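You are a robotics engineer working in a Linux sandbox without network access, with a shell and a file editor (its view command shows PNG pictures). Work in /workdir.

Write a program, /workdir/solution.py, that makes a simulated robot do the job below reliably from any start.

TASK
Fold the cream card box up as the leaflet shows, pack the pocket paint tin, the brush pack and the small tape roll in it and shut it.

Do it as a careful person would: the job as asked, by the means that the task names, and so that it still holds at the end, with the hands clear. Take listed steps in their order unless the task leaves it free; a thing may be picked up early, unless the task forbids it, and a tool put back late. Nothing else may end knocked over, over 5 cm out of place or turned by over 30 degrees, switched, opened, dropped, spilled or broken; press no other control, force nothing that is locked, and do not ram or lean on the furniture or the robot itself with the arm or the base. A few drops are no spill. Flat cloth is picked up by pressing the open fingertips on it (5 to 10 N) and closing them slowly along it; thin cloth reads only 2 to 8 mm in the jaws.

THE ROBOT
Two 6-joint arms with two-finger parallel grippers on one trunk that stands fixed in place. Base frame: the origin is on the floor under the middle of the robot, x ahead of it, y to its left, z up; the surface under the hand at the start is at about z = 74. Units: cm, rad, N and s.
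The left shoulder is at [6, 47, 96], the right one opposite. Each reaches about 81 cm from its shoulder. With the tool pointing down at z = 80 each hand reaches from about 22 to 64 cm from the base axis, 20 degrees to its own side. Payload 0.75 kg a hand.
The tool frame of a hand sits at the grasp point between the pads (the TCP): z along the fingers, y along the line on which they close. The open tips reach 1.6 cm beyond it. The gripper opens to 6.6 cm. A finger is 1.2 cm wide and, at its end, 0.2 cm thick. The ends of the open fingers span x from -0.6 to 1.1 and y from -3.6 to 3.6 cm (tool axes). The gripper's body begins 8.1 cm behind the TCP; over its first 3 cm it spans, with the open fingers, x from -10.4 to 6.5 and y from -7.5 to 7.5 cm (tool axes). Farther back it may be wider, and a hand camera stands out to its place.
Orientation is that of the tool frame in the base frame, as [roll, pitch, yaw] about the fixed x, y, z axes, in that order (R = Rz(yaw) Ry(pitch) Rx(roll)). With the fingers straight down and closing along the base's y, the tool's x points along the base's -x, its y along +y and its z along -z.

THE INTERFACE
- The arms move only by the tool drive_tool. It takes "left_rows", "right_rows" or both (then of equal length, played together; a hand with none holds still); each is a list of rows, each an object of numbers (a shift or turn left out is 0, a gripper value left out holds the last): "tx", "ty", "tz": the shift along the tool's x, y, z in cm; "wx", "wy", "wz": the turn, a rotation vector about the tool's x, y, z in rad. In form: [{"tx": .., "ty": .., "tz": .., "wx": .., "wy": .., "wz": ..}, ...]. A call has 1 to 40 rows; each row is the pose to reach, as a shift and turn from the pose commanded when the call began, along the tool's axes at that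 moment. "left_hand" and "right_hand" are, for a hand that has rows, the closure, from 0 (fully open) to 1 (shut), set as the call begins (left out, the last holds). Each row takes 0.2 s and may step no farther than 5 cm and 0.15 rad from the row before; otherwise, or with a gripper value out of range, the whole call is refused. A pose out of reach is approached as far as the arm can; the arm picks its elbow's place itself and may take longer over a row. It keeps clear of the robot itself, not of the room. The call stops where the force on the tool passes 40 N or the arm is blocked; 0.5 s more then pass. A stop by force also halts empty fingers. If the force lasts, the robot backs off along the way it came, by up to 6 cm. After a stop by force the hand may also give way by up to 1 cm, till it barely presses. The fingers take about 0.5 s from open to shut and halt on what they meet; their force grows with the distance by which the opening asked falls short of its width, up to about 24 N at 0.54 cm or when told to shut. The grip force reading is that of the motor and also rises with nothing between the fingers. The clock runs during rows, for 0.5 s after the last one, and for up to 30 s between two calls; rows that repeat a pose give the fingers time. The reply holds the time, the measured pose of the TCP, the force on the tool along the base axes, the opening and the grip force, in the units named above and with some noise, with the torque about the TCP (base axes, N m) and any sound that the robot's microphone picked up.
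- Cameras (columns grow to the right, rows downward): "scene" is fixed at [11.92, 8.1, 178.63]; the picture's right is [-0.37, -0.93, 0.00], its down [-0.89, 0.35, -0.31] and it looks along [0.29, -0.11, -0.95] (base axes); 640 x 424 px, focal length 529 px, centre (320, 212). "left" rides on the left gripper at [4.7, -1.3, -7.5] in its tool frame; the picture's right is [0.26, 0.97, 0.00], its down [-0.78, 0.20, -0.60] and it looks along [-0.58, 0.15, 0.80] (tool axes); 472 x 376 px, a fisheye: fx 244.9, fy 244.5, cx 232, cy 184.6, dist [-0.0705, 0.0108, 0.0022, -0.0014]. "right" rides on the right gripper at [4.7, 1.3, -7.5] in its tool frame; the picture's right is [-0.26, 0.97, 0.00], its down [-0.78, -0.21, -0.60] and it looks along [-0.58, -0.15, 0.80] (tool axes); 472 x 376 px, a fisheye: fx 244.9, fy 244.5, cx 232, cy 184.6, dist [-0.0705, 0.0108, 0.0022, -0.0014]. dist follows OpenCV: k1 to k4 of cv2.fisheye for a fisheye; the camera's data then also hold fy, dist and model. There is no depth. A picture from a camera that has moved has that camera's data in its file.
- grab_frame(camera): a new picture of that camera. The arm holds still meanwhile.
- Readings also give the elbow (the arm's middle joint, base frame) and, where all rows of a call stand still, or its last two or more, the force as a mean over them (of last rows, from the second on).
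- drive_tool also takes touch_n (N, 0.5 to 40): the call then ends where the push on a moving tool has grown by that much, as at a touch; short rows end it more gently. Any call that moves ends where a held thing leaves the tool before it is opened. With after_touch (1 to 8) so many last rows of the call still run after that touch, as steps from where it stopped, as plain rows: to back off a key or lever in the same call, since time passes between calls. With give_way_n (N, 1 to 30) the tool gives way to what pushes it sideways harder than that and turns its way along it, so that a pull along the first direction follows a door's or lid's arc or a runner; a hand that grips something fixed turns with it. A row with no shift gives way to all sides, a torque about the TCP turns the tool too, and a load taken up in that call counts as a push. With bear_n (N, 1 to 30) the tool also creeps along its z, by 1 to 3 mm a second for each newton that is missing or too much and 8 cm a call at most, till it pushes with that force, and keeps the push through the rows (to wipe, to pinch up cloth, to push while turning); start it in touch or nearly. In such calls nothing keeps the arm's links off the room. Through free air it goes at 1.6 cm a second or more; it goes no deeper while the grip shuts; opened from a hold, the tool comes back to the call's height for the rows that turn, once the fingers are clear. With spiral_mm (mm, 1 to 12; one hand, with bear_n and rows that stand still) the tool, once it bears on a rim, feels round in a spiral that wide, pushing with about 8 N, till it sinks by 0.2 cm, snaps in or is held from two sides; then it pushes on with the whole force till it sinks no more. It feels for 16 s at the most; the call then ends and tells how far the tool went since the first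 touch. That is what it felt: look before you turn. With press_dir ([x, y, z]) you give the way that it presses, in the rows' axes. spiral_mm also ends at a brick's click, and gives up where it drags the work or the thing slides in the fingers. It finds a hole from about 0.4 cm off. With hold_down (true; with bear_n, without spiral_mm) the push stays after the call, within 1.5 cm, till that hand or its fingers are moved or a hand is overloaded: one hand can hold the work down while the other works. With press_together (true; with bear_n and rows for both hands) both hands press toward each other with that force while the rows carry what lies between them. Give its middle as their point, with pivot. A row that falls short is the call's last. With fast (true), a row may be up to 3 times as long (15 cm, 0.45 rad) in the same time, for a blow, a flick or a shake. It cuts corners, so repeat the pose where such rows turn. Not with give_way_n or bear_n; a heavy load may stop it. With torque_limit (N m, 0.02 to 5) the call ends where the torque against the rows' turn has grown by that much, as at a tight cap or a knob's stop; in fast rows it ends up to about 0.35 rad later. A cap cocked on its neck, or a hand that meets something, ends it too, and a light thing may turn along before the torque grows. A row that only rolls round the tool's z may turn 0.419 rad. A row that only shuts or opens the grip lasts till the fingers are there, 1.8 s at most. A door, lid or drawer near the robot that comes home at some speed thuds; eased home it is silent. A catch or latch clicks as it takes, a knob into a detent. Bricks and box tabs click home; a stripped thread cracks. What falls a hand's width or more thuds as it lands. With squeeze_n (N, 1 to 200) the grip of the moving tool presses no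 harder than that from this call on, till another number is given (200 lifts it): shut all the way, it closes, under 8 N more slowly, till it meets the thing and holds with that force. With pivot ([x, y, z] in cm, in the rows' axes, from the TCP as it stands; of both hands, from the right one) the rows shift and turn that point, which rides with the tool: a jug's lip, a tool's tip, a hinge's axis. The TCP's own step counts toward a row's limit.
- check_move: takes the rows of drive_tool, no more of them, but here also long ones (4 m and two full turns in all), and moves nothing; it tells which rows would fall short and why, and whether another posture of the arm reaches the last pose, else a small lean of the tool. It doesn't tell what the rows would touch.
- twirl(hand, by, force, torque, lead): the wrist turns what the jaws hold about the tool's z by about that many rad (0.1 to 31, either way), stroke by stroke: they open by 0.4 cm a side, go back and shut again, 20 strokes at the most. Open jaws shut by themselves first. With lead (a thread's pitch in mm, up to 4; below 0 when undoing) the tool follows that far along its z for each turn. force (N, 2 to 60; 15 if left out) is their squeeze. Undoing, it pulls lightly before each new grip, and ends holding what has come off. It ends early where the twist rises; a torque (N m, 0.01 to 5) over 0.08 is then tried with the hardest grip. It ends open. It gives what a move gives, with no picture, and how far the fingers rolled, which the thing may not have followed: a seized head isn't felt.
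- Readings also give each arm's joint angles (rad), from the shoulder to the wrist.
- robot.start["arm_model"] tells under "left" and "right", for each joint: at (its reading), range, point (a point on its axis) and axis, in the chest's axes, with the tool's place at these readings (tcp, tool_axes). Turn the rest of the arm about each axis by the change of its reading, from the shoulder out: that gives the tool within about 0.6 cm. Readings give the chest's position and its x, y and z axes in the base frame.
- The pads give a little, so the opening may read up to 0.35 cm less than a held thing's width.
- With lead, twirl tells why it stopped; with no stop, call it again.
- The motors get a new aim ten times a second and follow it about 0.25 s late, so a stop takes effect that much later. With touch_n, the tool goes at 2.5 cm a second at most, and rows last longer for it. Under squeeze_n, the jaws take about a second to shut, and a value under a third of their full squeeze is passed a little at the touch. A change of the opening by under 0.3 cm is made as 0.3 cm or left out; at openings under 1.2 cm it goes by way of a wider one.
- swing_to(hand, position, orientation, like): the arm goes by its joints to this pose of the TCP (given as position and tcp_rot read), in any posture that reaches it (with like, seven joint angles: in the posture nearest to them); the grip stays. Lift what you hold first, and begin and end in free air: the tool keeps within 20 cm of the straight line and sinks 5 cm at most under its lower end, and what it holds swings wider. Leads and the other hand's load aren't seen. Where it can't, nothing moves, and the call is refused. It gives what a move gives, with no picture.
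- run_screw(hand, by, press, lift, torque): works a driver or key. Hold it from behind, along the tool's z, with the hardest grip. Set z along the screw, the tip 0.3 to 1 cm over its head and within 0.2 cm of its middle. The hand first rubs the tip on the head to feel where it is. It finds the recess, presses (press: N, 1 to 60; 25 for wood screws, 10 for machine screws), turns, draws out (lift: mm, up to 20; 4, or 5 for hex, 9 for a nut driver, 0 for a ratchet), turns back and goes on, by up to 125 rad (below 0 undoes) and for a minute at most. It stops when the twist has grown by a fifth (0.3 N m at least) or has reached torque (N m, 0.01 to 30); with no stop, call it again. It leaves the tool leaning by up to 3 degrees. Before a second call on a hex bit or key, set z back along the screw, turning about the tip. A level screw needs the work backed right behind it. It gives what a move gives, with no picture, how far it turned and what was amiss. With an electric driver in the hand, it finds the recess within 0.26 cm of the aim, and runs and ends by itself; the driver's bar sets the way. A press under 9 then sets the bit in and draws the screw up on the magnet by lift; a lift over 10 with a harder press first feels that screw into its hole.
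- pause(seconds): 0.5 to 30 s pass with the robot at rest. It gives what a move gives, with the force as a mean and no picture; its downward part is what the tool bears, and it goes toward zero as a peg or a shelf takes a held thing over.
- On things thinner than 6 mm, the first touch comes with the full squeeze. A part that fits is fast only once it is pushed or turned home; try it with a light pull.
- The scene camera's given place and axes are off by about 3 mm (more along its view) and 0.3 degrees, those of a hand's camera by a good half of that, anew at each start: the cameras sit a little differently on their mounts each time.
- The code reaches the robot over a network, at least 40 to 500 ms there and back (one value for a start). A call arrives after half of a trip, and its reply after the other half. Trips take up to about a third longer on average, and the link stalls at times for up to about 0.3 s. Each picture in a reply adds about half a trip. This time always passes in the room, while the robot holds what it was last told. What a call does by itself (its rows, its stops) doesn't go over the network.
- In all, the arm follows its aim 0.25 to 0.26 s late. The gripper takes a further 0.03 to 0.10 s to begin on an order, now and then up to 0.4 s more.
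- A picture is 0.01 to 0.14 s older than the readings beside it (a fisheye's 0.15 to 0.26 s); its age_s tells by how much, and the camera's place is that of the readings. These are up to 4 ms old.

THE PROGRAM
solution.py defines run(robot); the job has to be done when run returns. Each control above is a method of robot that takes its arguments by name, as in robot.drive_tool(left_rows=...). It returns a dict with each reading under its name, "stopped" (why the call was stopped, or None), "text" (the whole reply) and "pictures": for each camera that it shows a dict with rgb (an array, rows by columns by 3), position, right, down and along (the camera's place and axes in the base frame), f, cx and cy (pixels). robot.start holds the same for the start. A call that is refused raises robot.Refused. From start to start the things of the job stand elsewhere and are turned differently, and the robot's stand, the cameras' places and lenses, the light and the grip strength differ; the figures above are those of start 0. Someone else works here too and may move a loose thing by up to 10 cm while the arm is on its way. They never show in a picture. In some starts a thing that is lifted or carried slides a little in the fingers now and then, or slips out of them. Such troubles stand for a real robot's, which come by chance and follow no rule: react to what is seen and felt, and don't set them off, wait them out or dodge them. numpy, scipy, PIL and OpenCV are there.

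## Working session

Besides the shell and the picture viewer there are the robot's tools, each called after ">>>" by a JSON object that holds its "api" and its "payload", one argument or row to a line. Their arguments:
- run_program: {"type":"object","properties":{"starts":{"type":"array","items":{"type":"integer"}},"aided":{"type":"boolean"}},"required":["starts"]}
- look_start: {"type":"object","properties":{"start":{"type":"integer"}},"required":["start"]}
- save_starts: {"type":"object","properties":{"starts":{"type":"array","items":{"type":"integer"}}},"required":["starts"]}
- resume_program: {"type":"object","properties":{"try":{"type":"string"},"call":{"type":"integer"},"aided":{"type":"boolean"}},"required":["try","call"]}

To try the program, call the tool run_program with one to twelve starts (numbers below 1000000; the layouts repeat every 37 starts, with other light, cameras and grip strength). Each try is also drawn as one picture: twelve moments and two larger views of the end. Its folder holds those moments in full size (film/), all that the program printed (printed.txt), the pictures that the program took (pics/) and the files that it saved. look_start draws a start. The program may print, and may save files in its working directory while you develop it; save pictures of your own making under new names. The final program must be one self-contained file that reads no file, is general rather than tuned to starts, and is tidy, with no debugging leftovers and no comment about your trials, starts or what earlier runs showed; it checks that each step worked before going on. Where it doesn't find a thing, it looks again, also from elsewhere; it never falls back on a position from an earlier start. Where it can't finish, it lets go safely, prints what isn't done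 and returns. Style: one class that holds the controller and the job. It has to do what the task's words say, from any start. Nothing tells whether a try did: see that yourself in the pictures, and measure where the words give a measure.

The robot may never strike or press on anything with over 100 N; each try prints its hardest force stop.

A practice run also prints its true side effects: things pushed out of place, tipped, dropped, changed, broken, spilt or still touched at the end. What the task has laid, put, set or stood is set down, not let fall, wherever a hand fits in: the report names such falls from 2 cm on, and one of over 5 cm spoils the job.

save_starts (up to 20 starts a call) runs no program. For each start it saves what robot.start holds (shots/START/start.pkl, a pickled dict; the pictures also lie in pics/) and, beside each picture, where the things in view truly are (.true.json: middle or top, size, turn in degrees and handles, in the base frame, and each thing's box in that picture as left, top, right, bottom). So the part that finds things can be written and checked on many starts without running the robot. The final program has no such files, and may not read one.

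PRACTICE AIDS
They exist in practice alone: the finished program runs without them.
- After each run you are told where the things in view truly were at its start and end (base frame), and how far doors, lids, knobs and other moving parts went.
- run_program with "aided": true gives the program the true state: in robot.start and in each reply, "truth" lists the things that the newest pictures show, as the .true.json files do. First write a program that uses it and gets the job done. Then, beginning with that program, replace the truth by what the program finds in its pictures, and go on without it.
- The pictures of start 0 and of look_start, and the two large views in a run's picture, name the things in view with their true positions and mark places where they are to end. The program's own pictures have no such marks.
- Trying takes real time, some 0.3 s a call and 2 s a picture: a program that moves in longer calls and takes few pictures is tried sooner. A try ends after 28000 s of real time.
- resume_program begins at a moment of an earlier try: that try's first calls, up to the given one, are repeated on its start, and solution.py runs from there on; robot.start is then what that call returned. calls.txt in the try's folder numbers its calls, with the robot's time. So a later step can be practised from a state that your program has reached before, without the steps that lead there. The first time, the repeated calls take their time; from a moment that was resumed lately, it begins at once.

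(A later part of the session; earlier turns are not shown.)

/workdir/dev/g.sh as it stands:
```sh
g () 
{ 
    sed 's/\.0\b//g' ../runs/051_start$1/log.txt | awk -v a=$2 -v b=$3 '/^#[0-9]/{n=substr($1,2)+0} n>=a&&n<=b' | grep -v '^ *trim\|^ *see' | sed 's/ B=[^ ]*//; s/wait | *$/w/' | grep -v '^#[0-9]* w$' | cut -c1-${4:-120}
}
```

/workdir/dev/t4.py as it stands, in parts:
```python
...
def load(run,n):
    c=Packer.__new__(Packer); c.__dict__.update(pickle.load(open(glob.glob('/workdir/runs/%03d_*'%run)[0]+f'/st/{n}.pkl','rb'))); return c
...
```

```bash
cd /workdir/dev; ./ls_ 051_start5 | cut -c1-230; ./ls_ 051_start10 | cut -c1-230;  ./ls_ 051_start7 | cut -c1-230
```

```text
/workdir/runs/051_start5
 [begin] {gauge left [0. 0. 0. 0. 0. 0.]} {gauge right [0. 0. 0. 0. 0. 0.]} [get_bearings] [fold_walls] -> B=45.4,14.1,0/25/0
113 move -> B=52.1,15.3,0.1/1/0
140 move -> B=41.9,8.5,0.1/7/0
156 move -> B=44,8.5,0.1/-1/0
183 move -> B=39.3,7.4,0.1/1/0
198 move -> B=38,7.1,0.1/2/0
213 far -> F=92 fb=-33 ff=-33 B=37.6,6.7,0.1/4/0
262 move -> B=41.7,6.7,0.1/3/0
277 near -> N=93 nb=-35 nf=-35 F=88 B=41.2,7.1,0.1/3/0 [fold_ears]
322 move -> B=36.9,7.3,0.1/4/0
337 near front ear -> N=78 nf=86 B=36.7,7.6,0.1/4/0
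357 near back ear -> N=76 nb=94 B=36.6,7.3,0.1/4/0
380 far front ear
380 move -> B=34.7,10.9,0.1/5/0 {BACK OFF the box has been brought into reach} ->
399 far front ear -> F=80 fb=-30 ff=84 B=34.6,10.6,0.1/4/0
422 far back ear -> F=75 fb=94 B=34.5,10.2,0.1/4/0
445 move -> B=37.5,7.5,0/3/0 [fold_front]
461 front wall -> N=77 fr=51 rim=2 in=44 F=76 B=37.8,7.4,0.1/4/0
501 front wall -> N=92 nf=89
519 front wall -> fr=50 rim=1 F=92 ff=89 B=37.5,7.7,0.1/6/0
540 front wall {BACK OFF stopped in row 6 (left hand): the force on the tool passed it} {gauge right [-0.03 -0.02 -0.06 0.91 -0.24 0.17]} {gauge left [-0.17 -0.08 -0.17 -0.63 -0.7 0.58]} -> nf=88 fr=52 rim=39 in=80 ff=88 B=38.4,7.
601 front wall {BACK OFF the double wall is not in the fingers} -> nf=89 rim=21 ff=89 B=38.4,7.6,0.1/3/0
629 front wall {BACK OFF the double wall is not in the fingers} -> rim=19 B=38.4,7.8,0.1/3/0
657 front wall {BACK OFF the double wall is not in the fingers} -> B=38.4,7.7,0.1/3/0
685 front wall {BACK OFF the double wall is not in the fingers} -> B=38.2,8,0.1/4/0
713 front wall {BACK OFF the double wall is not in the fingers} -> rim=18 B=38.3,8,0.1/4/0
741 front wall {BACK OFF the double wall is not in the fingers} -> B=38.2,8.1,0.1/4/0 {FAILED folding the front wall} {BACK OFF folding the front wall}
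/workdir/runs/051_start10
 [begin] {gauge left [0. 0. 0. 0. 0. 0.]} {gauge right [0. 0. 0. 0. 0. 0.]} [get_bearings] [fold_walls] {BACK OFF the brush pack is not in the fingers} -> B=44.5,18.7,0/-6/0
138 move -> B=40.8,6.1,0.1/-6/0
154 move -> B=40.3,5.3,0.1/-5/0
169 far -> ff=-30 F=92 fb=-28 B=40.1,4.9,0.1/-4/0
218 move -> F=91 B=46.1,4.8,0.1/-5/0
233 near -> nf=-41 N=95 nb=-41 B=45.5,4.6,0.1/-5/0 [fold_ears]
280 move -> N=94 B=39,4.8,0/-2/0
295 move -> B=37.6,4.9,0.1/-2/0
310 near front ear -> nf=86 N=79 B=37.4,5.1,0.1/-2/0
330 near back ear -> N=77 nb=93 B=37.2,4.8,0.1/-2/0
353 far front ear {BACK OFF the arm falls short} {gauge right [ 0.07 0.09 -0.24 0.19 -0.24 -0.23]} -> F=89 B=37.2,5.1,0.1/-2/0
378 far front ear
378 move -> B=36.3,13.9,0.1/-7/0
394 move -> B=37.2,15.6,0.1/-8/0 {BACK OFF the box has been brought into reach} ->
412 far front ear -> ff=85 F=78 fb=-26 B=37.1,15.2,0.1/-8/0
435 far back ear -> F=76 fb=91 B=37.4,15.2,0.1/-9/0
458 move -> B=39.7,5.6,0.1/-11/0
474 move -> B=36.9,6,0.1/0/0
501 move -> B=39.5,4.7,0.1/-1/0 [fold_front]
516 front wall -> in=45 rim=1 N=78 fr=51 fb=84 B=39.1,4.8,0.1/0/0
556 front wall -> nf=89 N=92 fr=50
574 front wall -> rim=2 nf=88 fr=46 ff=88 F=92 B=38.8,5,0.1/2/0
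595 front wall {gauge right [-0.1 -0.15 -0.1 0.63 -0.5 -0.01]} {gauge left [ 0.02 -0.12 -0.26 -1.12 -0.01 0.37]} -> in=82 rim=31 fr=52 B=38.7,5.3,0.1/2/0
644 front wall {BACK OFF the double wall is not in the fingers} -> rim=25 nf=89 B=38.6,5.5,0.1/2/0
672 front wall {BACK OFF the double wall is not in the fingers} -> rim=19 ff=89 B=38.6,5.6,0.1/2/0
700 front wall {BACK OFF the double wall is not in the fingers} -> B=38.5,5.7,0.1/2/0
728 front wall {BACK OFF the double wall is not in the fingers} -> B=38.5,5.8,0.1/2/0
756 front wall {BACK OFF the double wall is not in the fingers} -> B=38.4,6,0.1/2/0
784 front wall {BACK OFF the double wall is not in the fingers} -> B=38.3,6.1,0.1/2/0 {FAILED folding the front wall} {BACK OFF folding the front wall}
/workdir/runs/051_start7
 [begin] {gauge left [0. 0. 0. 0. 0. 0.]} {gauge right [0. 0. 0. 0. 0. 0.]} [get_bearings] [fold_walls] {BACK OFF the brush pack is not in the fingers} -> B=40.8,24.9,0/-16/0
137 move -> B=36.2,25.5,0.1/0/0
164 move -> B=37.8,11.8,0.1/0/0
180 move -> B=37.6,10.9,0.1/0/0
195 far -> F=94 fb=-37 ff=-37 B=37.2,10.6,0.1/1/0
244 move -> B=39.8,10.6,0.1/0/0
259 near -> N=95 nb=-41 nf=-41 F=90 B=39.4,11.3,0.1/1/0 [fold_ears]
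306 move -> B=36.4,11.2,0.1/2/0
321 near front ear -> N=82 nf=-12 B=36.2,11.4,0.1/2/0
341 near front ear -> nf=82 B=35.9,11.6,0.1/2/0
361 near back ear -> N=81 nb=98 B=35.8,11.3,0.1/2/0
384 far front ear -> F=80 fb=-29 ff=86 B=35.7,10.6,0.1/0/0
407 far back ear -> F=77 fb=95 B=35.6,10.2,0.1/0/0
430 move -> fb=94 B=37.2,11.2,0.1/0/0 [fold_front]
445 front wall -> in=45 fr=51 rim=1 B=37,11.2,0.1/0/0
485 front wall -> N=92 nf=89 fr=50 B=36.9,11.2,0.1/0/0
503 front wall -> F=92 ff=89 B=36.5,11.1,0.1/3/0
524 front wall {BACK OFF stopped in row 6 (left hand): the force on the tool passed it} {gauge right [ 0.01 0.09 -0.29 0.92 -0.35 0.11]} {gauge left [-0.17 0.02 -0.03 -1.03 -0.73 0.06]} -> in=81 nf=88 fr=52 rim=39 ff=88 B=37.3,10.
585 front wall -> nb=97 rim=37 F=89 ff=87 B=37.3,10.6,0.1/-1/0
627 front wall {BACK OFF the double wall is not in the fingers} -> rim=13 F=92 ff=89 B=37.3,10.7,0.1/-1/0
655 front wall {gauge right [-0.08 0.07 -0.38 1.16 -0.5 0.11]} {gauge left [-0.13 -0.02 0. -0.76 -0.52 -0.22]} -> rim=39 ff=88 B=37.7,11,0.1/-3/0
726 front wall {BACK OFF the double wall is not in the fingers} -> nf=89 rim=23 ff=89 B=37.7,11.1,0.1/-3/0
754 front wall {BACK OFF the double wall is not in the fingers} -> B=37.7,11.1,0.1/-2/0
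782 front wall {BACK OFF the double wall is not in the fingers} -> {FAILED folding the front wall} {BACK OFF folding the front wall}
```

```bash
cd /workdir/dev; source g.sh; g 5 540 660 150
```

```text
#540  pic left | 
    vis survey [0.1 0.1 0.7] fr=50+3 N=92+4 F=92-1 
    STATE N=92 nb=94 nf=89 fr=50 rim=1 in=44 F=92 fb=94 ff=89
    == folding the front wall
    team right 18 13 (0, 5.5) lean [0. 0. 1.]
    ridge -3 5.5 [-0.3  -0.5  -0.81] [ 0.14 -0.   -0.99]
#541  l -0,5.4,7.8 e-0,-0.1,0 F1,-1,3 g4 | 
#543  pic left | 
    vis look [-0.2  0.   0.3] 
#544  l 0.3,5.5,7.7 e-0,-0,-0.1 F0,1,-4 g0 | 
#545  l -0,5.4,2.4 e-0,-0.1,0.1 F2,-1,3 g0 | 
#546  l -0.2,5.5,1.1 e-0.2,-0,-0 F-0,-0,4 g0 | 
#547  l -0.3,5.6,0.4 e-0.3,0.1,0.1 F-0,2,11 g0 |
#548  l -0.3,5.6,0.4 e-0.3,0.1,0.1 F4,-3,33 g0 | 
#549  r -2.9,-10,13.4 e0.1,0,-0.1 F-6,-10,1 g6.6 | 
#551  pic right | 
    vis look [-0.2  0.3  0.9] 
#552  r -2.8,-18.2,11.1 e0.2,0.3,0.3 F8,8,-3 g6.6 | 
#553  r -2.9,-15.1,6.8 e0.1,-0.1,-0 F-6,-8,1 g5.2 | 
#554  r -2.7,-8.5,6.6 e0.3,-0.1,0.1 F-8,-10,2 g5.2 | nf=90 fr=90 rim=5 in=56 ff=90
#555  r -2.8,-7.3,5 e0.2,-0.2,-0.1 F-6,-10,5 g4.2 | rim=12 in=87
#556  r -2.9,-7.1,4.2 e0.1,-0.2,-0.3 F-6,-8,4 g3.9 | rim=11 in=102
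#557  r -3,-7,3.5 e0,-0.3,-0.3 F-6,-8,5 g3.5 | fr=88 in=115
#558  r -3,-7.1,3 e-0,-0.2,-0.3 F-7,-9,5 g3.5 | fr=85 in=123
#559  r -3,-7.2,2.5 e0,-0.3,-0.3 F-7,-8,5 g2.9 | fr=89 rim=10 in=134
#560  r -3,-7.3,2.4 e-0,-0,-0 F-8,-8,6 g2.3 | fr=90 in=140
#561  r -3,-7.4,2.4 e-0,0.1,0.1 F-7,-7,6 g1.9 | fr=91 rim=20 in=137
#562  r -2.9,-7.4,2.1 e0.1,0.3,0.8 F-2,0,11 g1.9 | rim=23 in=135
#563  r -2.9,-7.9,1.7 e0.1,-0.1,0.4 F-7,-9,12 g0.8 | rim=54 in=124
    pinch 0.84
#564  r -3.1,-7.7,1.2 e-0.1,0,-0.1 F-4,-7,5 g1.2 | rim=49
#565  r -3,-7.8,1.2 e-0,-0,-0.1 F7,9,-7 g1.2 | rim=50
#566  l -0.1,5.3,1.4 e-0.1,0.1,0.1 F-1,-0,-5 g0 |
#567  l 5.6,-7.7,8.2 e0.1,-0.2,-0 F-6,8,2 g0 | 
#568  l 5.5,-7.5,6.3 e0,0.1,-0.2 F-1,1,3 g0 | 
#569  l 5.5,-7.5,5.5 e-0,0.1,0.3 F-8,10,21 g0 | bk=-1 fr=90 rim=52 in=123
#570 wait | rim=54 in=122
#571  l 5.5,-7.4,5.4 e0,0.2,0.2 F-4,5,29 g0 | rim=69 in=111
#572 wait | bk=-0
#573  l 5.6,-7.4,5.3 e0.1,0.3,0.1 F-0,0,35 g0 | rim=70 in=110
#575  r -3,-7.8,1.1 e0,-0.1,-0.2 F-6,-7,3 g1.4 | in=109
#576  r -3,-7.8,1.2 e-0,-0.1,-0.1 F-3,-6,-5 g0.8 | in=110
#577  l 5.6,-7.4,5.4 e0.1,0.3,0.2 F-4,4,31 g0 | 
#579  l 5.6,-7.4,5.4 e0.1,0.3,0.2 F-6,8,16 g0 |
#580 wait | rim=69 in=111
#581  r -3,-7.7,1.4 e0,0.1,0.1 F6,9,-4 g1.3 | rim=68 in=107
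#582  r -2.9,-7.8,1.4 e0.1,-0,0.1 F4,5,-0 g0.9 | bk=-1 rim=69 in=111
#583  l 5.7,-7.4,5.4 e0.2,0.2,0.2 F-3,6,15 g0 | 
#585  l 5.7,-7.4,5.3 e0.2,0.2,0.1 F-2,2,27 g0 | bk=-0
#586 wait | rim=70 in=110
#587  l 5.6,-7.4,5.5 e0.1,0.2,0.3 F-1,1,-0 g0 | stopped in row 6 (left hand): the force on the tool passed its limit at 40 N (the readings are from af
    BACK OFF stopped in row 6 (left hand): the force on the tool passed its limit at 40 N (the readings are from after the stop); the commanded pose i
#588  r -2.6,-7.5,2 e0.2,0.3,0.3 F5,6,-6 g6.6 | nf=89 fr=62 rim=39 in=83 ff=89
#589  r -3.1,-7.5,9 e0.2,0.3,0.3 F-1,-1,-5 g6.6 | fr=61
#590  l 6,-7.5,6 e0.4,-0.1,0.2 F6,-7,-5 g0 | nf=88 fr=52 in=81 ff=88
#591  l 6.7,-5.9,12.5 e0.2,-0,0.2 F1,-1,-5 g0 | in=80
#592 SURVEY r -6.2,-34,25.1 e0.1,0.1,0.4 F8,5,-0 g6.6 | 
#593  r -11.1,-32.7,20.1 e0.3,0.2,0.1 F1,1,2 g6.6 | 
    gauge right [-0.03 -0.02 -0.06  0.91 -0.24  0.17]
#595  r -9.9,-23.8,17 e0.3,0.1,0 F-6,-6,0 g6.6 | 
#596  l 0.6,27.6,24.4 e-0.1,0,-0 F6,-4,0 g0 | 
#597  l -4.3,26.7,19.9 e-0.1,-0,-0.1 F0,1,2 g0 | 
    gauge left [-0.17 -0.08 -0.17 -0.63 -0.7   0.58]
#599  l -2.7,0.4,25 e-0,-0.2,0 F-5,11,-4 g6.6 | 
#601  pic left | 
    vis survey [0.2 0.2 0.8] fr=52+1 N=92+2 F=92+1 
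    STATE N=92 nb=94 nf=88 fr=52 rim=39 in=80 F=92 fb=94 ff=88
    == folding the front wall
    team right 18 15 (0, 5.5) lean [0. 0. 1.]
    ridge -3 5.5 [-0.16 -0.34 -0.93] [ 0.28 -0.   -0.96]
#602  l 0.1,5.5,7.8 e0.1,-0,-0 F0,-1,4 g4 | 
#604  pic left | 
    vis look [-0.   0.   0.3] 
#605  l 0.2,5.7,7.8 e0,0,-0 F-6,8,1 g0 | 
#606  l -0,5.5,2.3 e-0,0,-0 F2,-1,4 g0 | 
#607  l 0.1,5.4,1.1 e0.1,-0.1,0 F-3,4,3 g0 | 
#608  l 0.1,5.4,0.4 e0.1,-0.1,0.1 F-5,7,10 g0 |
#609  l 0.1,5.4,0.4 e0.1,-0.1,0.1 F-2,2,29 g0 | 
#610  r -2.7,-9.8,13.5 e0.3,0.2,0 F-5,-10,-0 g6.6 | 
#612  pic right | 
    vis look [-0.1  0.2  0.6] 
#613  r -2.6,-18.2,11.2 e0.3,0.3,0.3 F6,7,-2 g6.6 | 
#614  r -3,-10.9,5.5 e-0,-0.3,-0.1 F-5,-8,3 g5.2 | 
#615  r -2.7,-7.8,3.5 e0.3,-0.1,-0.1 F-5,-10,1 g5.2 | nf=89 fr=59 rim=38 ff=89
#616  r -2.7,-7.5,3.2 e0.3,-0.6,-0 F-10,-16,12 g4.5 | fr=68 rim=8 in=112 ff=92
#617  r -2.7,-7.4,3.2 e0.3,-0.4,0.4 F-11,-16,14 g4.5 | nf=92 fr=70 rim=7 in=113 ff=96
#618  r -2.6,-7.4,3 e0.3,-0.2,0.6 F-9,-13,13 g4.5 | nf=94 fr=71
#619  r -2.6,-7.5,3 e0.4,0.1,0.7 F-8,-9,12 g4.5 | rim=9 in=112
#620  r -2.5,-7.4,2.7 e0.5,0.4,1.4 F-7,-6,16 g4.5 | rim=10
#621  r -2.5,-7.3,2.6 e0.5,0.4,1.3 F-2,-1,14 g4.4 | fr=72 rim=9
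    pinch 4.44
    BACK OFF the double wall is not in the fingers
#622  r -2.8,-7.8,1.6 e0.2,-0.1,-0 F7,12,-5 g6.5 | nf=89 fr=54 rim=21 in=80 ff=89
#623  r -3.6,-7.7,8.5 e0.2,0,-0 F-0,-1,-5 g6.5 | fr=52
#624  l 0.1,5.3,0.6 e0.1,0,0 F0,0,-5 g0 |
#625  l 0.2,5.3,7.5 e0.2,0,-0.1 F1,0,-5 g0 | 
#626 SURVEY r -9.7,-24.2,17.1 e0.2,0.3,0.1 F6,7,-1 g6.5 | 
#627  l -2.7,0.2,24.8 e0.1,-0.2,-0.1 F-6,11,-3 g6.6 | 
#629  pic left | 
    vis survey [-0.1  0.2  0.5] fr=52+1 N=92+4 F=92-0 
    STATE N=92 nb=94 nf=89 fr=52 rim=21 in=80 F=92 fb=94 ff=89
    == folding the front wall
    team right 21 16 (0, 5.5) lean [0. 0. 1.]
    ridge -1.5 5.5 [-0.3  -0.5  -0.81] [ 0.28  0.   -0.96]
#630  l 0.1,5.4,7.8 e0.1,-0.1,-0 F1,-2,4 g4 | 
#632  pic left | 
    vis look [-0.2  0.1  0. ] 
#633  l 0.1,5.7,7.7 e-0,0.1,-0.1 F3,-4,-4 g0 | 
#634  l -0,5.4,2.4 e-0,-0.1,0.1 F2,-1,3 g0 | 
#635  l 0.1,5.4,1.1 e0.1,-0.1,0 F-6,6,3 g0 | 
#636  l 0.1,5.4,0.4 e0.1,-0.1,0.1 F-0,-1,11 g0 |
#637  l 0.1,5.4,0.4 e0.1,-0.1,0.1 F2,-3,28 g0 | 
#638  r -1.2,-9.7,13.6 e0.3,0.3,0.1 F-7,-10,-1 g6.5 | 
#640  pic right | 
    vis look [-0.2  0.1  0.8] 
#641  r -1.3,-18.4,11.2 e0.2,0.1,0.3 F7,8,-3 g6.5 | 
#642  r -1.2,-11.6,6.6 e0.4,0.2,0.2 F-5,-7,3 g5.1 | 
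#643  r -1.3,-8,3.7 e0.3,-0.2,0.1 F-6,-10,2 g5.1 | fr=59 rim=28
#644  r -1.2,-7.5,3.6 e0.3,-0.7,0.3 F-12,-17,16 g4.4 | fr=69 rim=5 in=105
#645  r -1.2,-7.5,2.9 e0.3,-0.5,0.1 F-9,-15,9 g4.3 | nf=90 fr=68 rim=9 in=112 ff=90
#646  r -1.2,-7.5,2.8 e0.4,-0.3,0.3 F-7,-11,8 g4.3 | fr=69 ff=91
#647  r -1.1,-7.5,2.7 e0.4,0,0.5 F-4,-8,7 g4.3 | fr=70
#648  r -1.1,-7.3,2.6 e0.4,0.4,1.3 F-3,-1,18 g4.2 | fr=72 rim=10
#649  r -1,-7.2,2.5 e0.5,0.5,1.2 F-1,1,15 g4.2 | fr=73 rim=9 in=113
    pinch 4.17
    BACK OFF the double wall is not in the fingers
#650  r -1.5,-7.9,1.5 e-0,-0.1,-0.1 F0,-1,-4 g6.6 | fr=52 rim=19 in=80 ff=89
#651  r -2.2,-7.6,8.4 e0.2,0.2,-0 F0,-2,-5 g6.6 | nf=89
#652  l -0,5.6,0.7 e0,0.1,0.1 F1,-2,-4 g0 |
#653  l -0,5.6,7.6 e0,0.1,0 F0,-0,-4 g0 | 
#654 SURVEY r -9.6,-24.2,17.1 e0.3,0.2,0.1 F6,8,-0 g6.6 | 
#655  l -2.8,0.2,25 e0,-0.2,0 F-7,11,-4 g6.5 | 
#657  pic left | 
    vis survey [0.1 0.1 0.7] fr=52+0 N=92+3 F=92+0 
    STATE N=92 nb=94 nf=89 fr=52 rim=19 in=80 F=92 fb=94 ff=89
    == folding the front wall
    team right 17 23 (0, 5.5) lean [0. 0. 1.]
    ridge -3 7 [-0.16 -0.34 -0.93] [ 0.  0. -1.]
#658  l 0.1,5.5,7.7 e0.1,0,-0.1 F2,-1,3 g4 | 
#660  pic left | 
    vis look [-0.2 -0.   0.2] 
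```

```bash
cd /workdir/dev; source g.sh; grep -n "ridge\|pinch\|click" ../runs/051_start{1,3,16,18}/log.txt | cut -c1-170
```

```text
../runs/051_start1/log.txt:618:    ridge 3 -5.5 [ 0.64 -0.   -0.77] [ 0.  0. -1.]
../runs/051_start1/log.txt:650:    pinch 1.3
../runs/051_start1/log.txt:676:#524  r 3.0,-7.8,1.2 e-0.0,-0.0,-0.1 F6,5,2 g1.4 | in=87.0 rim=94.0 fr=91.0 B=38.1,4.8,0.0/7/0 heard: click, click
../runs/051_start3/log.txt:764:    ridge -3 7 [-0.16 -0.34 -0.93] [ 0.  0. -1.]
../runs/051_start3/log.txt:792:    pinch 1.15
../runs/051_start3/log.txt:844:    ridge -3 7 [-0.15 -0.5  -0.85] [ 0.  0. -1.]
../runs/051_start3/log.txt:869:    pinch 3.28
../runs/051_start3/log.txt:885:    ridge -3 5.5 [-0.3  -0.5  -0.81] [ 0.14 -0.   -0.99]
../runs/051_start3/log.txt:913:    pinch 0.83
../runs/051_start3/log.txt:944:#714  r -3.0,-7.7,1.5 e0.0,0.1,0.2 F-11,-14,5 g0.9 | rim=82.0 in=99.0 B=39.2,6.9,0.1/4/0 heard: click, click
../runs/051_start16/log.txt:603:    ridge -3 5.5 [-0.3  -0.5  -0.81] [ 0.14  0.   -0.99]
../runs/051_start16/log.txt:631:    pinch 1.32
../runs/051_start16/log.txt:641:#485  l 5.5,-7.2,5.0 e-0.0,0.5,-0.2 F-2,3,31 g0.0 | rim=82.0 in=98.0 heard: click, click
../runs/051_start18/log.txt:626:    ridge 1.5 -5.5 [ 0.64  0.   -0.77] [ 0.  0. -1.]
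../runs/051_start18/log.txt:654:    pinch 1.02
../runs/051_start18/log.txt:666:#529 wait | bk=-0.0 rim=81.0 in=100.0 heard: click, click
```

```bash
cd /workdir/dev; cat > t40.py <<'E'
import sys,pickle,re,numpy as np
def tab(f,r,i):
    p=np.array([-8.15,.15]); a=0
    out=[]
    for ang,L in ((f,4.91),(r,.7),(i,4.94)):
        a+=ang; p=p+L*np.array([-np.cos(np.radians(a)),np.sin(np.radians(a))]); out.append(p)
    return out
run=sys.argv[1]; a,b=map(int,sys.argv[2:4])
L={int(m[1]):m[2] for l in open(f'/workdir/runs/{run}/log.txt') for m in [re.match(r'#(\d+) (.*)',l)] if m}
for n in range(a,b+1):
    s=pickle.load(open(f'/workdir/runs/{run}/st/{n}.pkl','rb')); t=s['true']
    f,r,i=(t[k]['now'] for k in('front','rim','inner')); P=tab(f,r,i)
    print(n,'%.1f %.1f %.1f tot %.1f ridge %.2f %.2f tab %.2f %.2f'%(f,r,i,r+i,*P[1],*P[2]),L.get(n,'').split('|')[0][:60],'CLICK' if 'click' in L.get(n,'') else '')
E
python t40.py 051_start5 563 587; echo; python t40.py 051_start16 477 487; echo;  python t40.py 051_start18 520 531; echo; python t40.py 051_start1 498 526
```

```text
563 90.7 53.9 124.4 tot 178.3 ridge -7.52 5.47 tab -7.43 0.53  r -2.9,-7.9,1.7 e0.1,-0.1,0.4 F-7,-9,12 g0.8  
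564 90.6 49.4 124.3 tot 173.7 ridge -7.56 5.51 tab -7.07 0.59  r -3.1,-7.7,1.2 e-0.1,0.0,-0.1 F-4,-7,5 g1.2  
565 90.6 49.5 124.2 tot 173.7 ridge -7.56 5.51 tab -7.07 0.59  r -3.0,-7.8,1.2 e-0.0,-0.0,-0.1 F7,9,-7 g1.2  
566 90.6 49.8 124.1 tot 173.9 ridge -7.56 5.51 tab -7.09 0.59  l -0.1,5.3,1.4 e-0.1,0.1,0.1 F-1,-0,-5 g0.0  
567 90.6 49.8 124.1 tot 173.9 ridge -7.56 5.51 tab -7.09 0.59  l 5.6,-7.7,8.2 e0.1,-0.2,-0.0 F-6,8,2 g0.0  
568 90.6 49.8 124.1 tot 173.9 ridge -7.56 5.51 tab -7.09 0.59  l 5.5,-7.5,6.3 e0.0,0.1,-0.2 F-1,1,3 g0.0  
569 90.5 52.2 122.7 tot 174.9 ridge -7.55 5.48 tab -7.15 0.56  l 5.5,-7.5,5.5 e-0.0,0.1,0.3 F-8,10,21 g0.0  
570 90.5 53.6 121.8 tot 175.4 ridge -7.54 5.47 tab -7.19 0.54 wait  
571 90.0 69.4 110.7 tot 180.1 ridge -7.49 5.31 tab -7.50 0.37  l 5.5,-7.4,5.4 e0.0,0.2,0.2 F-4,5,29 g0.0  
572 90.0 69.4 110.6 tot 180.0 ridge -7.49 5.31 tab -7.49 0.37 wait  
573 89.9 70.1 110.0 tot 180.1 ridge -7.50 5.30 tab -7.50 0.36  l 5.6,-7.4,5.3 e0.1,0.3,0.1 F-0,0,35 g0.0  
574 89.9 70.4 109.7 tot 180.1 ridge -7.50 5.30 tab -7.50 0.36 wait  
575 89.8 69.8 108.7 tot 178.5 ridge -7.51 5.30 tab -7.36 0.37  r -3.0,-7.8,1.1 e0.0,-0.1,-0.2 F-6,-7,3 g1.4  
576 90.0 69.8 110.2 tot 180.0 ridge -7.49 5.30 tab -7.49 0.36  r -3.0,-7.8,1.2 e-0.0,-0.1,-0.1 F-3,-6,-5 g0.8  
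577 90.0 69.8 110.2 tot 180.0 ridge -7.49 5.30 tab -7.49 0.36  l 5.6,-7.4,5.4 e0.1,0.3,0.2 F-4,4,31 g0.0  
578 90.0 69.8 110.2 tot 180.0 ridge -7.49 5.30 tab -7.49 0.36 wait  
579 90.0 69.8 110.3 tot 180.1 ridge -7.49 5.30 tab -7.50 0.36  l 5.6,-7.4,5.4 e0.1,0.3,0.2 F-6,8,16 g0.0  
580 90.0 69.3 110.7 tot 180.0 ridge -7.50 5.31 tab -7.50 0.37 wait  
581 89.6 68.4 106.6 tot 175.0 ridge -7.54 5.32 tab -7.07 0.40  r -3.0,-7.7,1.4 e0.0,0.1,0.1 F6,9,-4 g1.3  
582 90.0 69.0 110.9 tot 179.9 ridge -7.50 5.31 tab -7.49 0.37  r -2.9,-7.8,1.4 e0.1,-0.0,0.1 F4,5,-0 g0.9  
583 90.0 69.0 111.0 tot 180.0 ridge -7.50 5.31 tab -7.50 0.37  l 5.7,-7.4,5.4 e0.2,0.2,0.2 F-3,6,15 g0.0  
584 90.0 68.9 111.1 tot 180.0 ridge -7.50 5.31 tab -7.50 0.37 wait  
585 90.0 69.2 110.8 tot 180.0 ridge -7.50 5.31 tab -7.50 0.37  l 5.7,-7.4,5.3 e0.2,0.2,0.1 F-2,2,27 g0.0  
586 90.0 69.7 110.3 tot 180.0 ridge -7.49 5.30 tab -7.49 0.36 wait  
587 90.0 69.6 110.4 tot 180.0 ridge -7.49 5.30 tab -7.49 0.36  l 5.6,-7.4,5.5 e0.1,0.2,0.3 F-1,1,-0 g0.0  

477 90.6 38.6 128.9 tot 167.5 ridge -7.66 5.60 tab -6.64 0.77  r -3.1,-7.4,1.6 e-0.1,0.3,0.3 F-1,1,4 g1.6  
478 90.6 40.0 128.0 tot 168.0 ridge -7.64 5.59 tab -6.67 0.75  l -0.2,5.5,1.3 e-0.1,0.1,-0.0 F-1,1,-5 g0.0  
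479 90.6 40.8 127.6 tot 168.4 ridge -7.64 5.58 tab -6.69 0.74  l 5.8,-7.6,8.2 e0.3,-0.0,-0.0 F-3,3,2 g0.0  
480 90.5 41.0 127.5 tot 168.5 ridge -7.64 5.58 tab -6.70 0.73  l 5.6,-7.6,6.4 e0.1,0.0,-0.1 F3,-2,4 g0.0  
481 90.5 46.1 125.5 tot 171.6 ridge -7.60 5.54 tab -6.92 0.65  l 5.4,-7.4,5.5 e-0.1,0.2,0.3 F-8,7,19 g0.0  
482 90.5 49.7 123.5 tot 173.2 ridge -7.57 5.51 tab -7.03 0.60 wait  
483 90.0 70.3 109.8 tot 180.1 ridge -7.49 5.30 tab -7.50 0.36  l 5.5,-7.2,5.1 e-0.0,0.4,-0.1 F6,-4,27 g0.0  
484 89.9 80.0 100.4 tot 180.4 ridge -7.47 5.18 tab -7.50 0.24 wait  
485 90.1 82.2 98.2 tot 180.4 ridge -7.45 5.15 tab -7.49 0.21  l 5.5,-7.2,5.0 e-0.0,0.5,-0.2 F-2,3,31 g0.0  CLICK
486 90.4 85.7 94.8 tot 180.5 ridge -7.42 5.11 tab -7.49 0.17 wait  
487 90.5 93.8 86.7 tot 180.5 ridge -7.41 5.01 tab -7.50 0.07  r -3.0,-8.0,1.1 e-0.0,-0.3,-0.2 F-0,-1,-4 g1.4  

520 90.5 41.9 126.9 tot 168.8 ridge -7.64 5.58 tab -6.72 0.72  r 1.5,-7.4,1.5 e-0.0,0.3,0.2 F-13,-10,5 g1.5  
521 90.5 42.0 126.8 tot 168.8 ridge -7.63 5.58 tab -6.72 0.72  l -0.1,6.0,0.7 e-0.1,0.5,-0.6 F1,-2,-9 g0.0  
522 90.5 42.0 126.7 tot 168.7 ridge -7.63 5.58 tab -6.71 0.72  l -4.9,-7.4,8.5 e0.6,0.2,0.3 F-2,11,3 g0.0  
523 90.5 42.0 126.7 tot 168.7 ridge -7.63 5.58 tab -6.71 0.72  l -4.9,-7.3,6.7 e0.6,0.3,0.2 F-0,-2,4 g0.0  
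524 90.5 42.8 126.2 tot 169.0 ridge -7.63 5.57 tab -6.73 0.71  l -4.9,-7.5,5.6 e0.6,0.2,0.4 F-3,13,17 g0.0  
525 90.5 44.2 125.5 tot 169.7 ridge -7.61 5.56 tab -6.77 0.69 wait  
526 90.1 51.0 119.6 tot 170.6 ridge -7.60 5.50 tab -6.80 0.62  l -4.9,-7.5,5.5 e0.6,0.2,0.3 F-1,-3,25 g0.0  
527 90.0 69.1 110.9 tot 180.0 ridge -7.50 5.31 tab -7.50 0.37 wait  
528 90.0 70.2 109.9 tot 180.1 ridge -7.49 5.30 tab -7.50 0.36  l -4.9,-7.3,5.3 e0.6,0.4,0.1 F-2,11,30 g0.0  
529 89.8 80.6 99.9 tot 180.5 ridge -7.48 5.18 tab -7.50 0.24 wait  CLICK
530 90.1 88.8 91.7 tot 180.5 ridge -7.44 5.07 tab -7.49 0.13  r 1.4,-7.9,1.0 e-0.1,-0.2,-0.3 F3,4,2 g1.3  
531 89.5 95.0 85.5 tot 180.5 ridge -7.50 5.00 tab -7.50 0.06  l -4.9,-7.4,5.0 e0.6,0.3,-0.1 F-1,2,27 g0.0  

498 90.7 35.5 131.2 tot 166.7 ridge -7.68 5.62 tab -6.60 0.80  r 3.2,-7.4,2.4 e0.2,0.3,1.1 F-12,-13,10 g1.3  
499 90.5 26.7 133.4 tot 160.1 ridge -7.79 5.68 tab -6.15 1.02  r 3.2,-7.3,2.4 e0.2,0.5,1.1 F-7,-5,5 g1.7  
500 90.5 28.2 132.8 tot 161.0 ridge -7.77 5.67 tab -6.20 0.99  r 3.3,-7.3,2.3 e0.3,0.4,1.0 F-6,-5,6 g1.7  
501 90.5 29.2 132.4 tot 161.6 ridge -7.76 5.67 tab -6.24 0.97  l -0.1,5.9,1.1 e-0.0,0.2,-0.2 F2,-4,-6 g0.0  
502 90.5 29.4 132.3 tot 161.7 ridge -7.76 5.67 tab -6.25 0.96  l -5.4,-7.7,8.3 e0.1,-0.3,0.1 F-3,11,3 g0.0  
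503 90.5 29.4 132.3 tot 161.7 ridge -7.76 5.67 tab -6.25 0.96  l -5.4,-7.4,6.4 e0.1,-0.1,-0.1 F-1,2,3 g0.0  
504 90.5 30.0 131.9 tot 161.9 ridge -7.75 5.66 tab -6.26 0.95  l -5.3,-7.3,5.7 e0.2,0.0,0.5 F-4,7,20 g0.0  
505 90.5 30.8 131.5 tot 162.3 ridge -7.74 5.66 tab -6.28 0.94 wait  
506 90.5 31.8 131.0 tot 162.8 ridge -7.73 5.65 tab -6.31 0.92  l -5.3,-7.4,5.6 e0.2,-0.0,0.4 F-4,9,29 g0.0  
507 90.5 33.1 130.4 tot 163.5 ridge -7.72 5.64 tab -6.36 0.89 wait  
508 90.5 34.5 129.6 tot 164.1 ridge -7.71 5.63 tab -6.39 0.87  l -5.3,-7.4,5.6 e0.2,-0.0,0.4 F-2,1,36 g0.0  
509 90.5 38.4 128.0 tot 166.4 ridge -7.67 5.60 tab -6.55 0.79 wait  
510 89.3 49.0 113.5 tot 162.5 ridge -7.69 5.53 tab -6.14 0.83  r 3.2,-7.4,2.0 e0.2,0.4,0.7 F-3,-2,2 g2.0  
511 89.5 70.2 104.8 tot 175.0 ridge -7.54 5.30 tab -7.06 0.39  r 3.3,-7.6,1.9 e0.3,0.2,0.6 F-4,-7,5 g1.1  
512 89.5 70.1 105.0 tot 175.1 ridge -7.54 5.30 tab -7.07 0.39  l -5.2,-7.0,5.2 e0.3,0.3,0.0 F-3,8,30 g0.0  
513 89.5 70.1 105.2 tot 175.3 ridge -7.54 5.30 tab -7.09 0.38 wait  
514 89.6 70.0 105.5 tot 175.5 ridge -7.53 5.30 tab -7.11 0.38  l -5.2,-7.0,5.3 e0.3,0.3,0.1 F-4,4,16 g0.0  
515 89.6 69.8 106.4 tot 176.2 ridge -7.53 5.31 tab -7.17 0.38 wait  
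516 89.8 69.6 108.2 tot 177.8 ridge -7.51 5.31 tab -7.31 0.37  r 3.3,-7.5,1.8 e0.3,0.2,0.5 F-3,-3,2 g1.5  
517 90.0 69.3 110.8 tot 180.1 ridge -7.50 5.31 tab -7.50 0.37  r 3.3,-7.6,1.8 e0.3,0.1,0.5 F-9,-12,1 g0.8  
518 90.0 69.1 110.9 tot 180.0 ridge -7.50 5.31 tab -7.50 0.37  l -5.2,-7.2,5.3 e0.3,0.2,0.1 F-2,3,16 g0.0  
519 90.0 69.0 111.0 tot 180.0 ridge -7.50 5.31 tab -7.50 0.37 wait  
520 90.0 69.0 111.0 tot 180.0 ridge -7.50 5.31 tab -7.50 0.37  l -5.1,-7.1,5.2 e0.4,0.2,0.0 F-0,-8,29 g0.0  
521 90.0 69.2 110.9 tot 180.1 ridge -7.50 5.31 tab -7.50 0.37 wait  
522 90.0 69.6 110.5 tot 180.1 ridge -7.49 5.30 tab -7.50 0.36  l -5.1,-7.1,5.2 e0.4,0.3,0.0 F-0,1,36 g0.0  
523 90.0 70.4 109.7 tot 180.1 ridge -7.49 5.29 tab -7.50 0.35 wait  
524 90.6 93.8 86.7 tot 180.5 ridge -7.40 5.01 tab -7.50 0.07  r 3.0,-7.8,1.2 e-0.0,-0.0,-0.1 F6,5,2 g1.4  CLICK
525 89.5 94.9 85.7 tot 180.6 ridge -7.49 5.01 tab -7.50 0.07  r 3.0,-7.8,1.2 e-0.0,-0.0,-0.1 F10,10,4 g0.8  
526 89.4 93.3 85.8 tot 179.1 ridge -7.50 5.03 tab -7.37 0.09  r 3.0,-7.6,1.9 e0.0,0.1,0.5 F-2,-1,-4 g6.6  
```

```bash
cd /workdir/dev; python t40.py 051_start7 546 571 | cut -c1-125; echo; python t40.py 051_start7 608 616| cut -c1-125; echo; python t40.py 051_start10 616 633| cut -c1-125; echo; python t40.py 051_start3 700 716| cut -c1-125
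```

```text
546 90.6 24.0 135.0 tot 159.0 ridge -7.81 5.70 tab -6.09 1.07  r -3.1,-7.3,2.0 e-0.1,0.4,0.7 F-2,-1,10 g1.9  
547 90.6 35.5 130.9 tot 166.4 ridge -7.69 5.63 tab -6.57 0.81  r -3.0,-7.5,1.9 e-0.0,0.2,0.6 F-3,-4,9 g1.5  
548 90.5 28.9 132.3 tot 161.2 ridge -7.76 5.67 tab -6.21 0.98  r -3.0,-7.4,1.7 e-0.0,0.4,0.4 F3,5,5 g2.0  
549 90.6 36.1 129.9 tot 166.0 ridge -7.68 5.62 tab -6.54 0.82  r -3.0,-7.5,1.5 e-0.0,0.2,0.2 F2,6,4 g1.7  
550 90.6 37.5 129.1 tot 166.6 ridge -7.67 5.61 tab -6.57 0.79  l -0.1,5.2,1.2 e-0.1,0.1,-0.1 F-2,1,-5 g0.0  
551 90.6 38.2 128.7 tot 166.9 ridge -7.66 5.61 tab -6.59 0.78  l 5.4,-7.4,7.8 e-0.1,0.2,-0.4 F-7,8,2 g0.0  
552 90.6 38.5 128.6 tot 167.1 ridge -7.66 5.60 tab -6.60 0.78  l 5.7,-7.6,6.4 e0.2,0.0,-0.1 F3,-2,3 g0.0  
553 90.5 39.6 127.8 tot 167.4 ridge -7.66 5.60 tab -6.62 0.77  l 5.6,-7.4,5.5 e0.1,0.2,0.3 F-2,2,20 g0.0  
554 90.5 43.3 126.3 tot 169.6 ridge -7.62 5.57 tab -6.77 0.70 wait  
555 90.5 52.8 122.2 tot 175.0 ridge -7.55 5.48 tab -7.16 0.55  l 5.6,-7.4,5.4 e0.1,0.2,0.2 F-0,0,28 g0.0  
556 90.1 68.5 111.5 tot 180.0 ridge -7.49 5.32 tab -7.50 0.38 wait  
557 90.0 70.0 110.1 tot 180.1 ridge -7.49 5.30 tab -7.50 0.36  l 5.6,-7.3,5.2 e0.1,0.3,0.0 F-5,4,33 g0.0  
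558 89.9 70.4 109.7 tot 180.1 ridge -7.50 5.30 tab -7.50 0.36 wait  
559 89.7 71.3 107.4 tot 178.7 ridge -7.51 5.29 tab -7.38 0.35  r -3.0,-7.8,1.2 e-0.0,-0.1,-0.1 F-2,-5,-4 g1.5  
560 89.8 71.7 108.4 tot 180.1 ridge -7.50 5.28 tab -7.49 0.34  r -3.0,-7.8,1.3 e-0.0,-0.0,-0.0 F5,9,0 g0.9  
561 89.9 71.5 108.6 tot 180.1 ridge -7.50 5.28 tab -7.50 0.34  l 5.6,-7.2,5.2 e0.1,0.4,-0.0 F-10,9,29 g0.0  
562 89.9 71.3 108.9 tot 180.2 ridge -7.50 5.29 tab -7.50 0.35 wait  
563 89.9 70.8 109.3 tot 180.1 ridge -7.50 5.29 tab -7.50 0.35  l 5.7,-7.3,5.2 e0.2,0.4,-0.0 F-3,5,14 g0.0  
564 89.9 70.2 109.9 tot 180.1 ridge -7.50 5.30 tab -7.50 0.36 wait  
565 89.6 70.0 105.9 tot 175.9 ridge -7.53 5.30 tab -7.14 0.38  r -2.9,-7.7,1.2 e0.1,0.1,-0.1 F-9,-16,4 g1.4  
566 89.6 69.9 105.9 tot 175.8 ridge -7.53 5.31 tab -7.13 0.38  r -2.9,-7.7,1.3 e0.1,0.0,-0.0 F7,12,-5 g1.2  
567 89.6 69.9 106.0 tot 175.9 ridge -7.53 5.31 tab -7.14 0.38  l 5.7,-7.4,5.2 e0.2,0.2,0.0 F1,1,15 g0.0  
568 89.6 69.9 106.0 tot 175.9 ridge -7.53 5.31 tab -7.14 0.38 wait  
569 89.6 70.0 106.0 tot 176.0 ridge -7.53 5.30 tab -7.15 0.38  l 5.8,-7.4,5.2 e0.3,0.2,0.0 F7,-7,31 g0.0  
570 89.6 70.1 106.0 tot 176.1 ridge -7.53 5.30 tab -7.16 0.38 wait  
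571 90.0 65.4 112.5 tot 177.9 ridge -7.51 5.35 tab -7.33 0.41  l 5.7,-7.4,5.2 e0.2,0.2,0.0 F-5,5,-0 g0.0  

608 90.5 57.8 120.4 tot 178.2 ridge -7.51 5.43 tab -7.40 0.49  l -0.1,5.8,1.2 e-0.0,0.1,-0.1 F-1,-0,-6 g0.0  
609 90.5 58.3 120.2 tot 178.5 ridge -7.51 5.42 tab -7.42 0.48  l 5.9,-7.0,8.0 e0.4,0.2,-0.2 F-10,9,2 g0.0  
610 90.5 58.4 120.1 tot 178.5 ridge -7.51 5.42 tab -7.42 0.48  l 5.8,-7.0,6.4 e0.3,0.2,-0.1 F3,-2,3 g0.0  
611 90.5 59.4 119.5 tot 178.9 ridge -7.50 5.41 tab -7.45 0.47  l 5.8,-7.0,5.2 e0.3,0.4,0.0 F-3,5,18 g0.0  
612 90.5 61.4 118.2 tot 179.6 ridge -7.49 5.39 tab -7.50 0.45 wait  
613 90.1 67.1 112.8 tot 179.9 ridge -7.50 5.33 tab -7.50 0.39  l 5.8,-7.0,5.2 e0.3,0.4,-0.0 F-10,9,26 g0.0  
614 90.0 68.5 111.5 tot 180.0 ridge -7.50 5.32 tab -7.50 0.38 wait  
615 90.0 69.5 110.5 tot 180.0 ridge -7.49 5.31 tab -7.49 0.37  l 5.9,-6.9,5.2 e0.4,0.4,-0.0 F1,-1,33 g0.0  
616 89.9 70.5 109.6 tot 180.1 ridge -7.50 5.29 tab -7.50 0.35 wait  

616 88.5 8.0 133.9 tot 141.9 ridge -8.20 5.75 tab -5.05 1.95  r 2.9,-7.0,2.6 e-0.1,-0.0,-0.2 F10,13,-2 g2.8  
617 90.5 8.4 141.1 tot 149.5 ridge -8.00 5.75 tab -5.53 1.47  r 3.0,-7.3,2.4 e-0.0,-0.0,-0.0 F-10,-9,5 g2.3  
618 90.6 15.3 138.8 tot 154.1 ridge -7.91 5.73 tab -5.80 1.27  r 3.0,-7.3,2.4 e-0.0,0.2,0.1 F-10,-6,3 g2.0  
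619 90.6 17.4 137.7 tot 155.1 ridge -7.88 5.73 tab -5.85 1.22  r 3.0,-7.3,2.2 e0.0,0.4,0.9 F-2,-0,13 g2.0  
620 90.7 32.9 132.1 tot 165.0 ridge -7.70 5.64 tab -6.48 0.86  r 3.2,-7.5,2.2 e0.2,0.2,0.9 F-11,-14,11 g1.5  
621 90.5 25.2 134.0 tot 159.2 ridge -7.80 5.69 tab -6.09 1.06  r 3.2,-7.3,1.8 e0.2,0.4,0.5 F-4,-5,4 g2.0  
622 90.6 31.9 131.5 tot 163.4 ridge -7.72 5.65 tab -6.36 0.90  r 3.2,-7.5,1.6 e0.2,0.3,0.3 F5,7,6 g1.8  
623 90.6 32.4 131.1 tot 163.5 ridge -7.72 5.65 tab -6.36 0.90  l 0.0,5.6,1.0 e0.0,-0.0,-0.3 F-0,1,-7 g0.0  
624 90.5 33.5 130.5 tot 164.0 ridge -7.72 5.64 tab -6.40 0.88  l -5.4,-7.7,8.4 e0.1,-0.1,0.2 F-5,12,3 g0.0  
625 90.5 33.5 130.5 tot 164.0 ridge -7.72 5.64 tab -6.40 0.88  l -5.4,-7.9,6.8 e0.1,-0.3,0.3 F0,-3,4 g0.0  
626 90.5 34.9 129.7 tot 164.6 ridge -7.70 5.63 tab -6.43 0.86  l -5.4,-7.7,5.8 e0.1,-0.3,0.6 F-2,-6,22 g0.0  
627 90.5 37.4 128.5 tot 165.9 ridge -7.68 5.61 tab -6.52 0.81 wait  
628 90.5 60.9 118.6 tot 179.5 ridge -7.49 5.39 tab -7.49 0.45  l -5.6,-6.5,3.7 e-0.1,0.9,-1.5 F-1,1,-1 g0.0  
629 90.5 60.7 118.8 tot 179.5 ridge -7.49 5.40 tab -7.49 0.46  r 3.2,-7.8,1.3 e0.2,-0.0,-0.0 F-10,-13,1 g0.9  
630 90.5 60.6 118.9 tot 179.5 ridge -7.49 5.40 tab -7.49 0.46  l -5.9,-6.5,3.6 e-0.4,1.0,-1.6 F1,1,2 g0.0  
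631 90.5 60.5 118.9 tot 179.4 ridge -7.49 5.40 tab -7.49 0.46 wait  
632 90.5 60.5 119.0 tot 179.5 ridge -7.49 5.40 tab -7.49 0.46  l -5.6,-5.6,8.4 e-0.1,-0.1,0.2 F4,-13,-3 g0.0  
633 55.2 31.1 81.9 tot 113.0 ridge -11.00 4.88 tab -6.16 5.89  r 3.2,-7.6,1.3 e0.2,0.2,-0.0 F4,3,1 g6.6  

700 90.0 69.5 110.5 tot 180.0 ridge -7.49 5.31 tab -7.49 0.37 wait  
701 89.5 68.8 105.9 tot 174.7 ridge -7.54 5.32 tab -7.04 0.40  r -2.9,-7.6,1.5 e0.1,0.1,0.2 F2,3,3 g1.4  
702 89.9 69.4 109.1 tot 178.5 ridge -7.50 5.31 tab -7.37 0.37  r -2.9,-7.8,1.3 e0.1,-0.1,0.0 F1,1,4 g1.0  
703 89.9 69.4 109.1 tot 178.5 ridge -7.50 5.31 tab -7.37 0.37  l 5.6,-7.5,5.4 e0.1,-0.0,0.2 F-5,7,13 g0.0  
704 89.9 69.4 109.1 tot 178.5 ridge -7.50 5.31 tab -7.37 0.37 wait  
705 89.9 69.4 109.1 tot 178.5 ridge -7.50 5.31 tab -7.37 0.37  l 5.6,-7.5,5.4 e0.1,-0.0,0.2 F8,-10,29 g0.0  
706 89.9 69.5 109.1 tot 178.6 ridge -7.50 5.31 tab -7.37 0.37 wait  
707 89.9 69.5 109.1 tot 178.6 ridge -7.50 5.31 tab -7.37 0.37  l 5.6,-7.5,5.4 e0.1,-0.0,0.2 F-13,6,32 g0.0  
708 89.9 69.5 109.1 tot 178.6 ridge -7.50 5.31 tab -7.37 0.37 wait  
709 89.8 69.7 108.9 tot 178.6 ridge -7.51 5.31 tab -7.37 0.37  r -2.9,-7.6,1.3 e0.1,0.1,0.0 F-5,-7,2 g1.4  
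710 90.0 69.9 110.2 tot 180.1 ridge -7.49 5.30 tab -7.50 0.36  r -2.9,-7.7,1.3 e0.1,0.1,0.0 F-3,-6,3 g0.8  
711 90.0 70.0 110.1 tot 180.1 ridge -7.49 5.30 tab -7.50 0.36  l 5.7,-7.4,5.4 e0.2,0.1,0.2 F9,-10,37 g0.0  
712 90.0 70.1 110.0 tot 180.1 ridge -7.49 5.30 tab -7.50 0.36 wait  
713 89.7 71.9 106.9 tot 178.8 ridge -7.51 5.28 tab -7.38 0.34  r -3.0,-7.7,1.5 e-0.0,0.0,0.2 F10,13,-6 g1.3  
714 90.5 81.9 98.6 tot 180.5 ridge -7.41 5.15 tab -7.50 0.21  r -3.0,-7.7,1.5 e0.0,0.1,0.2 F-11,-14,5 g0.9  CLICK
715 90.5 83.5 97.0 tot 180.5 ridge -7.41 5.13 tab -7.50 0.19  l 5.7,-7.3,5.3 e0.2,0.2,0.1 F3,-4,34 g0.0  
716 90.5 85.3 95.3 tot 180.6 ridge -7.41 5.11 tab -7.50 0.17 wait  
```

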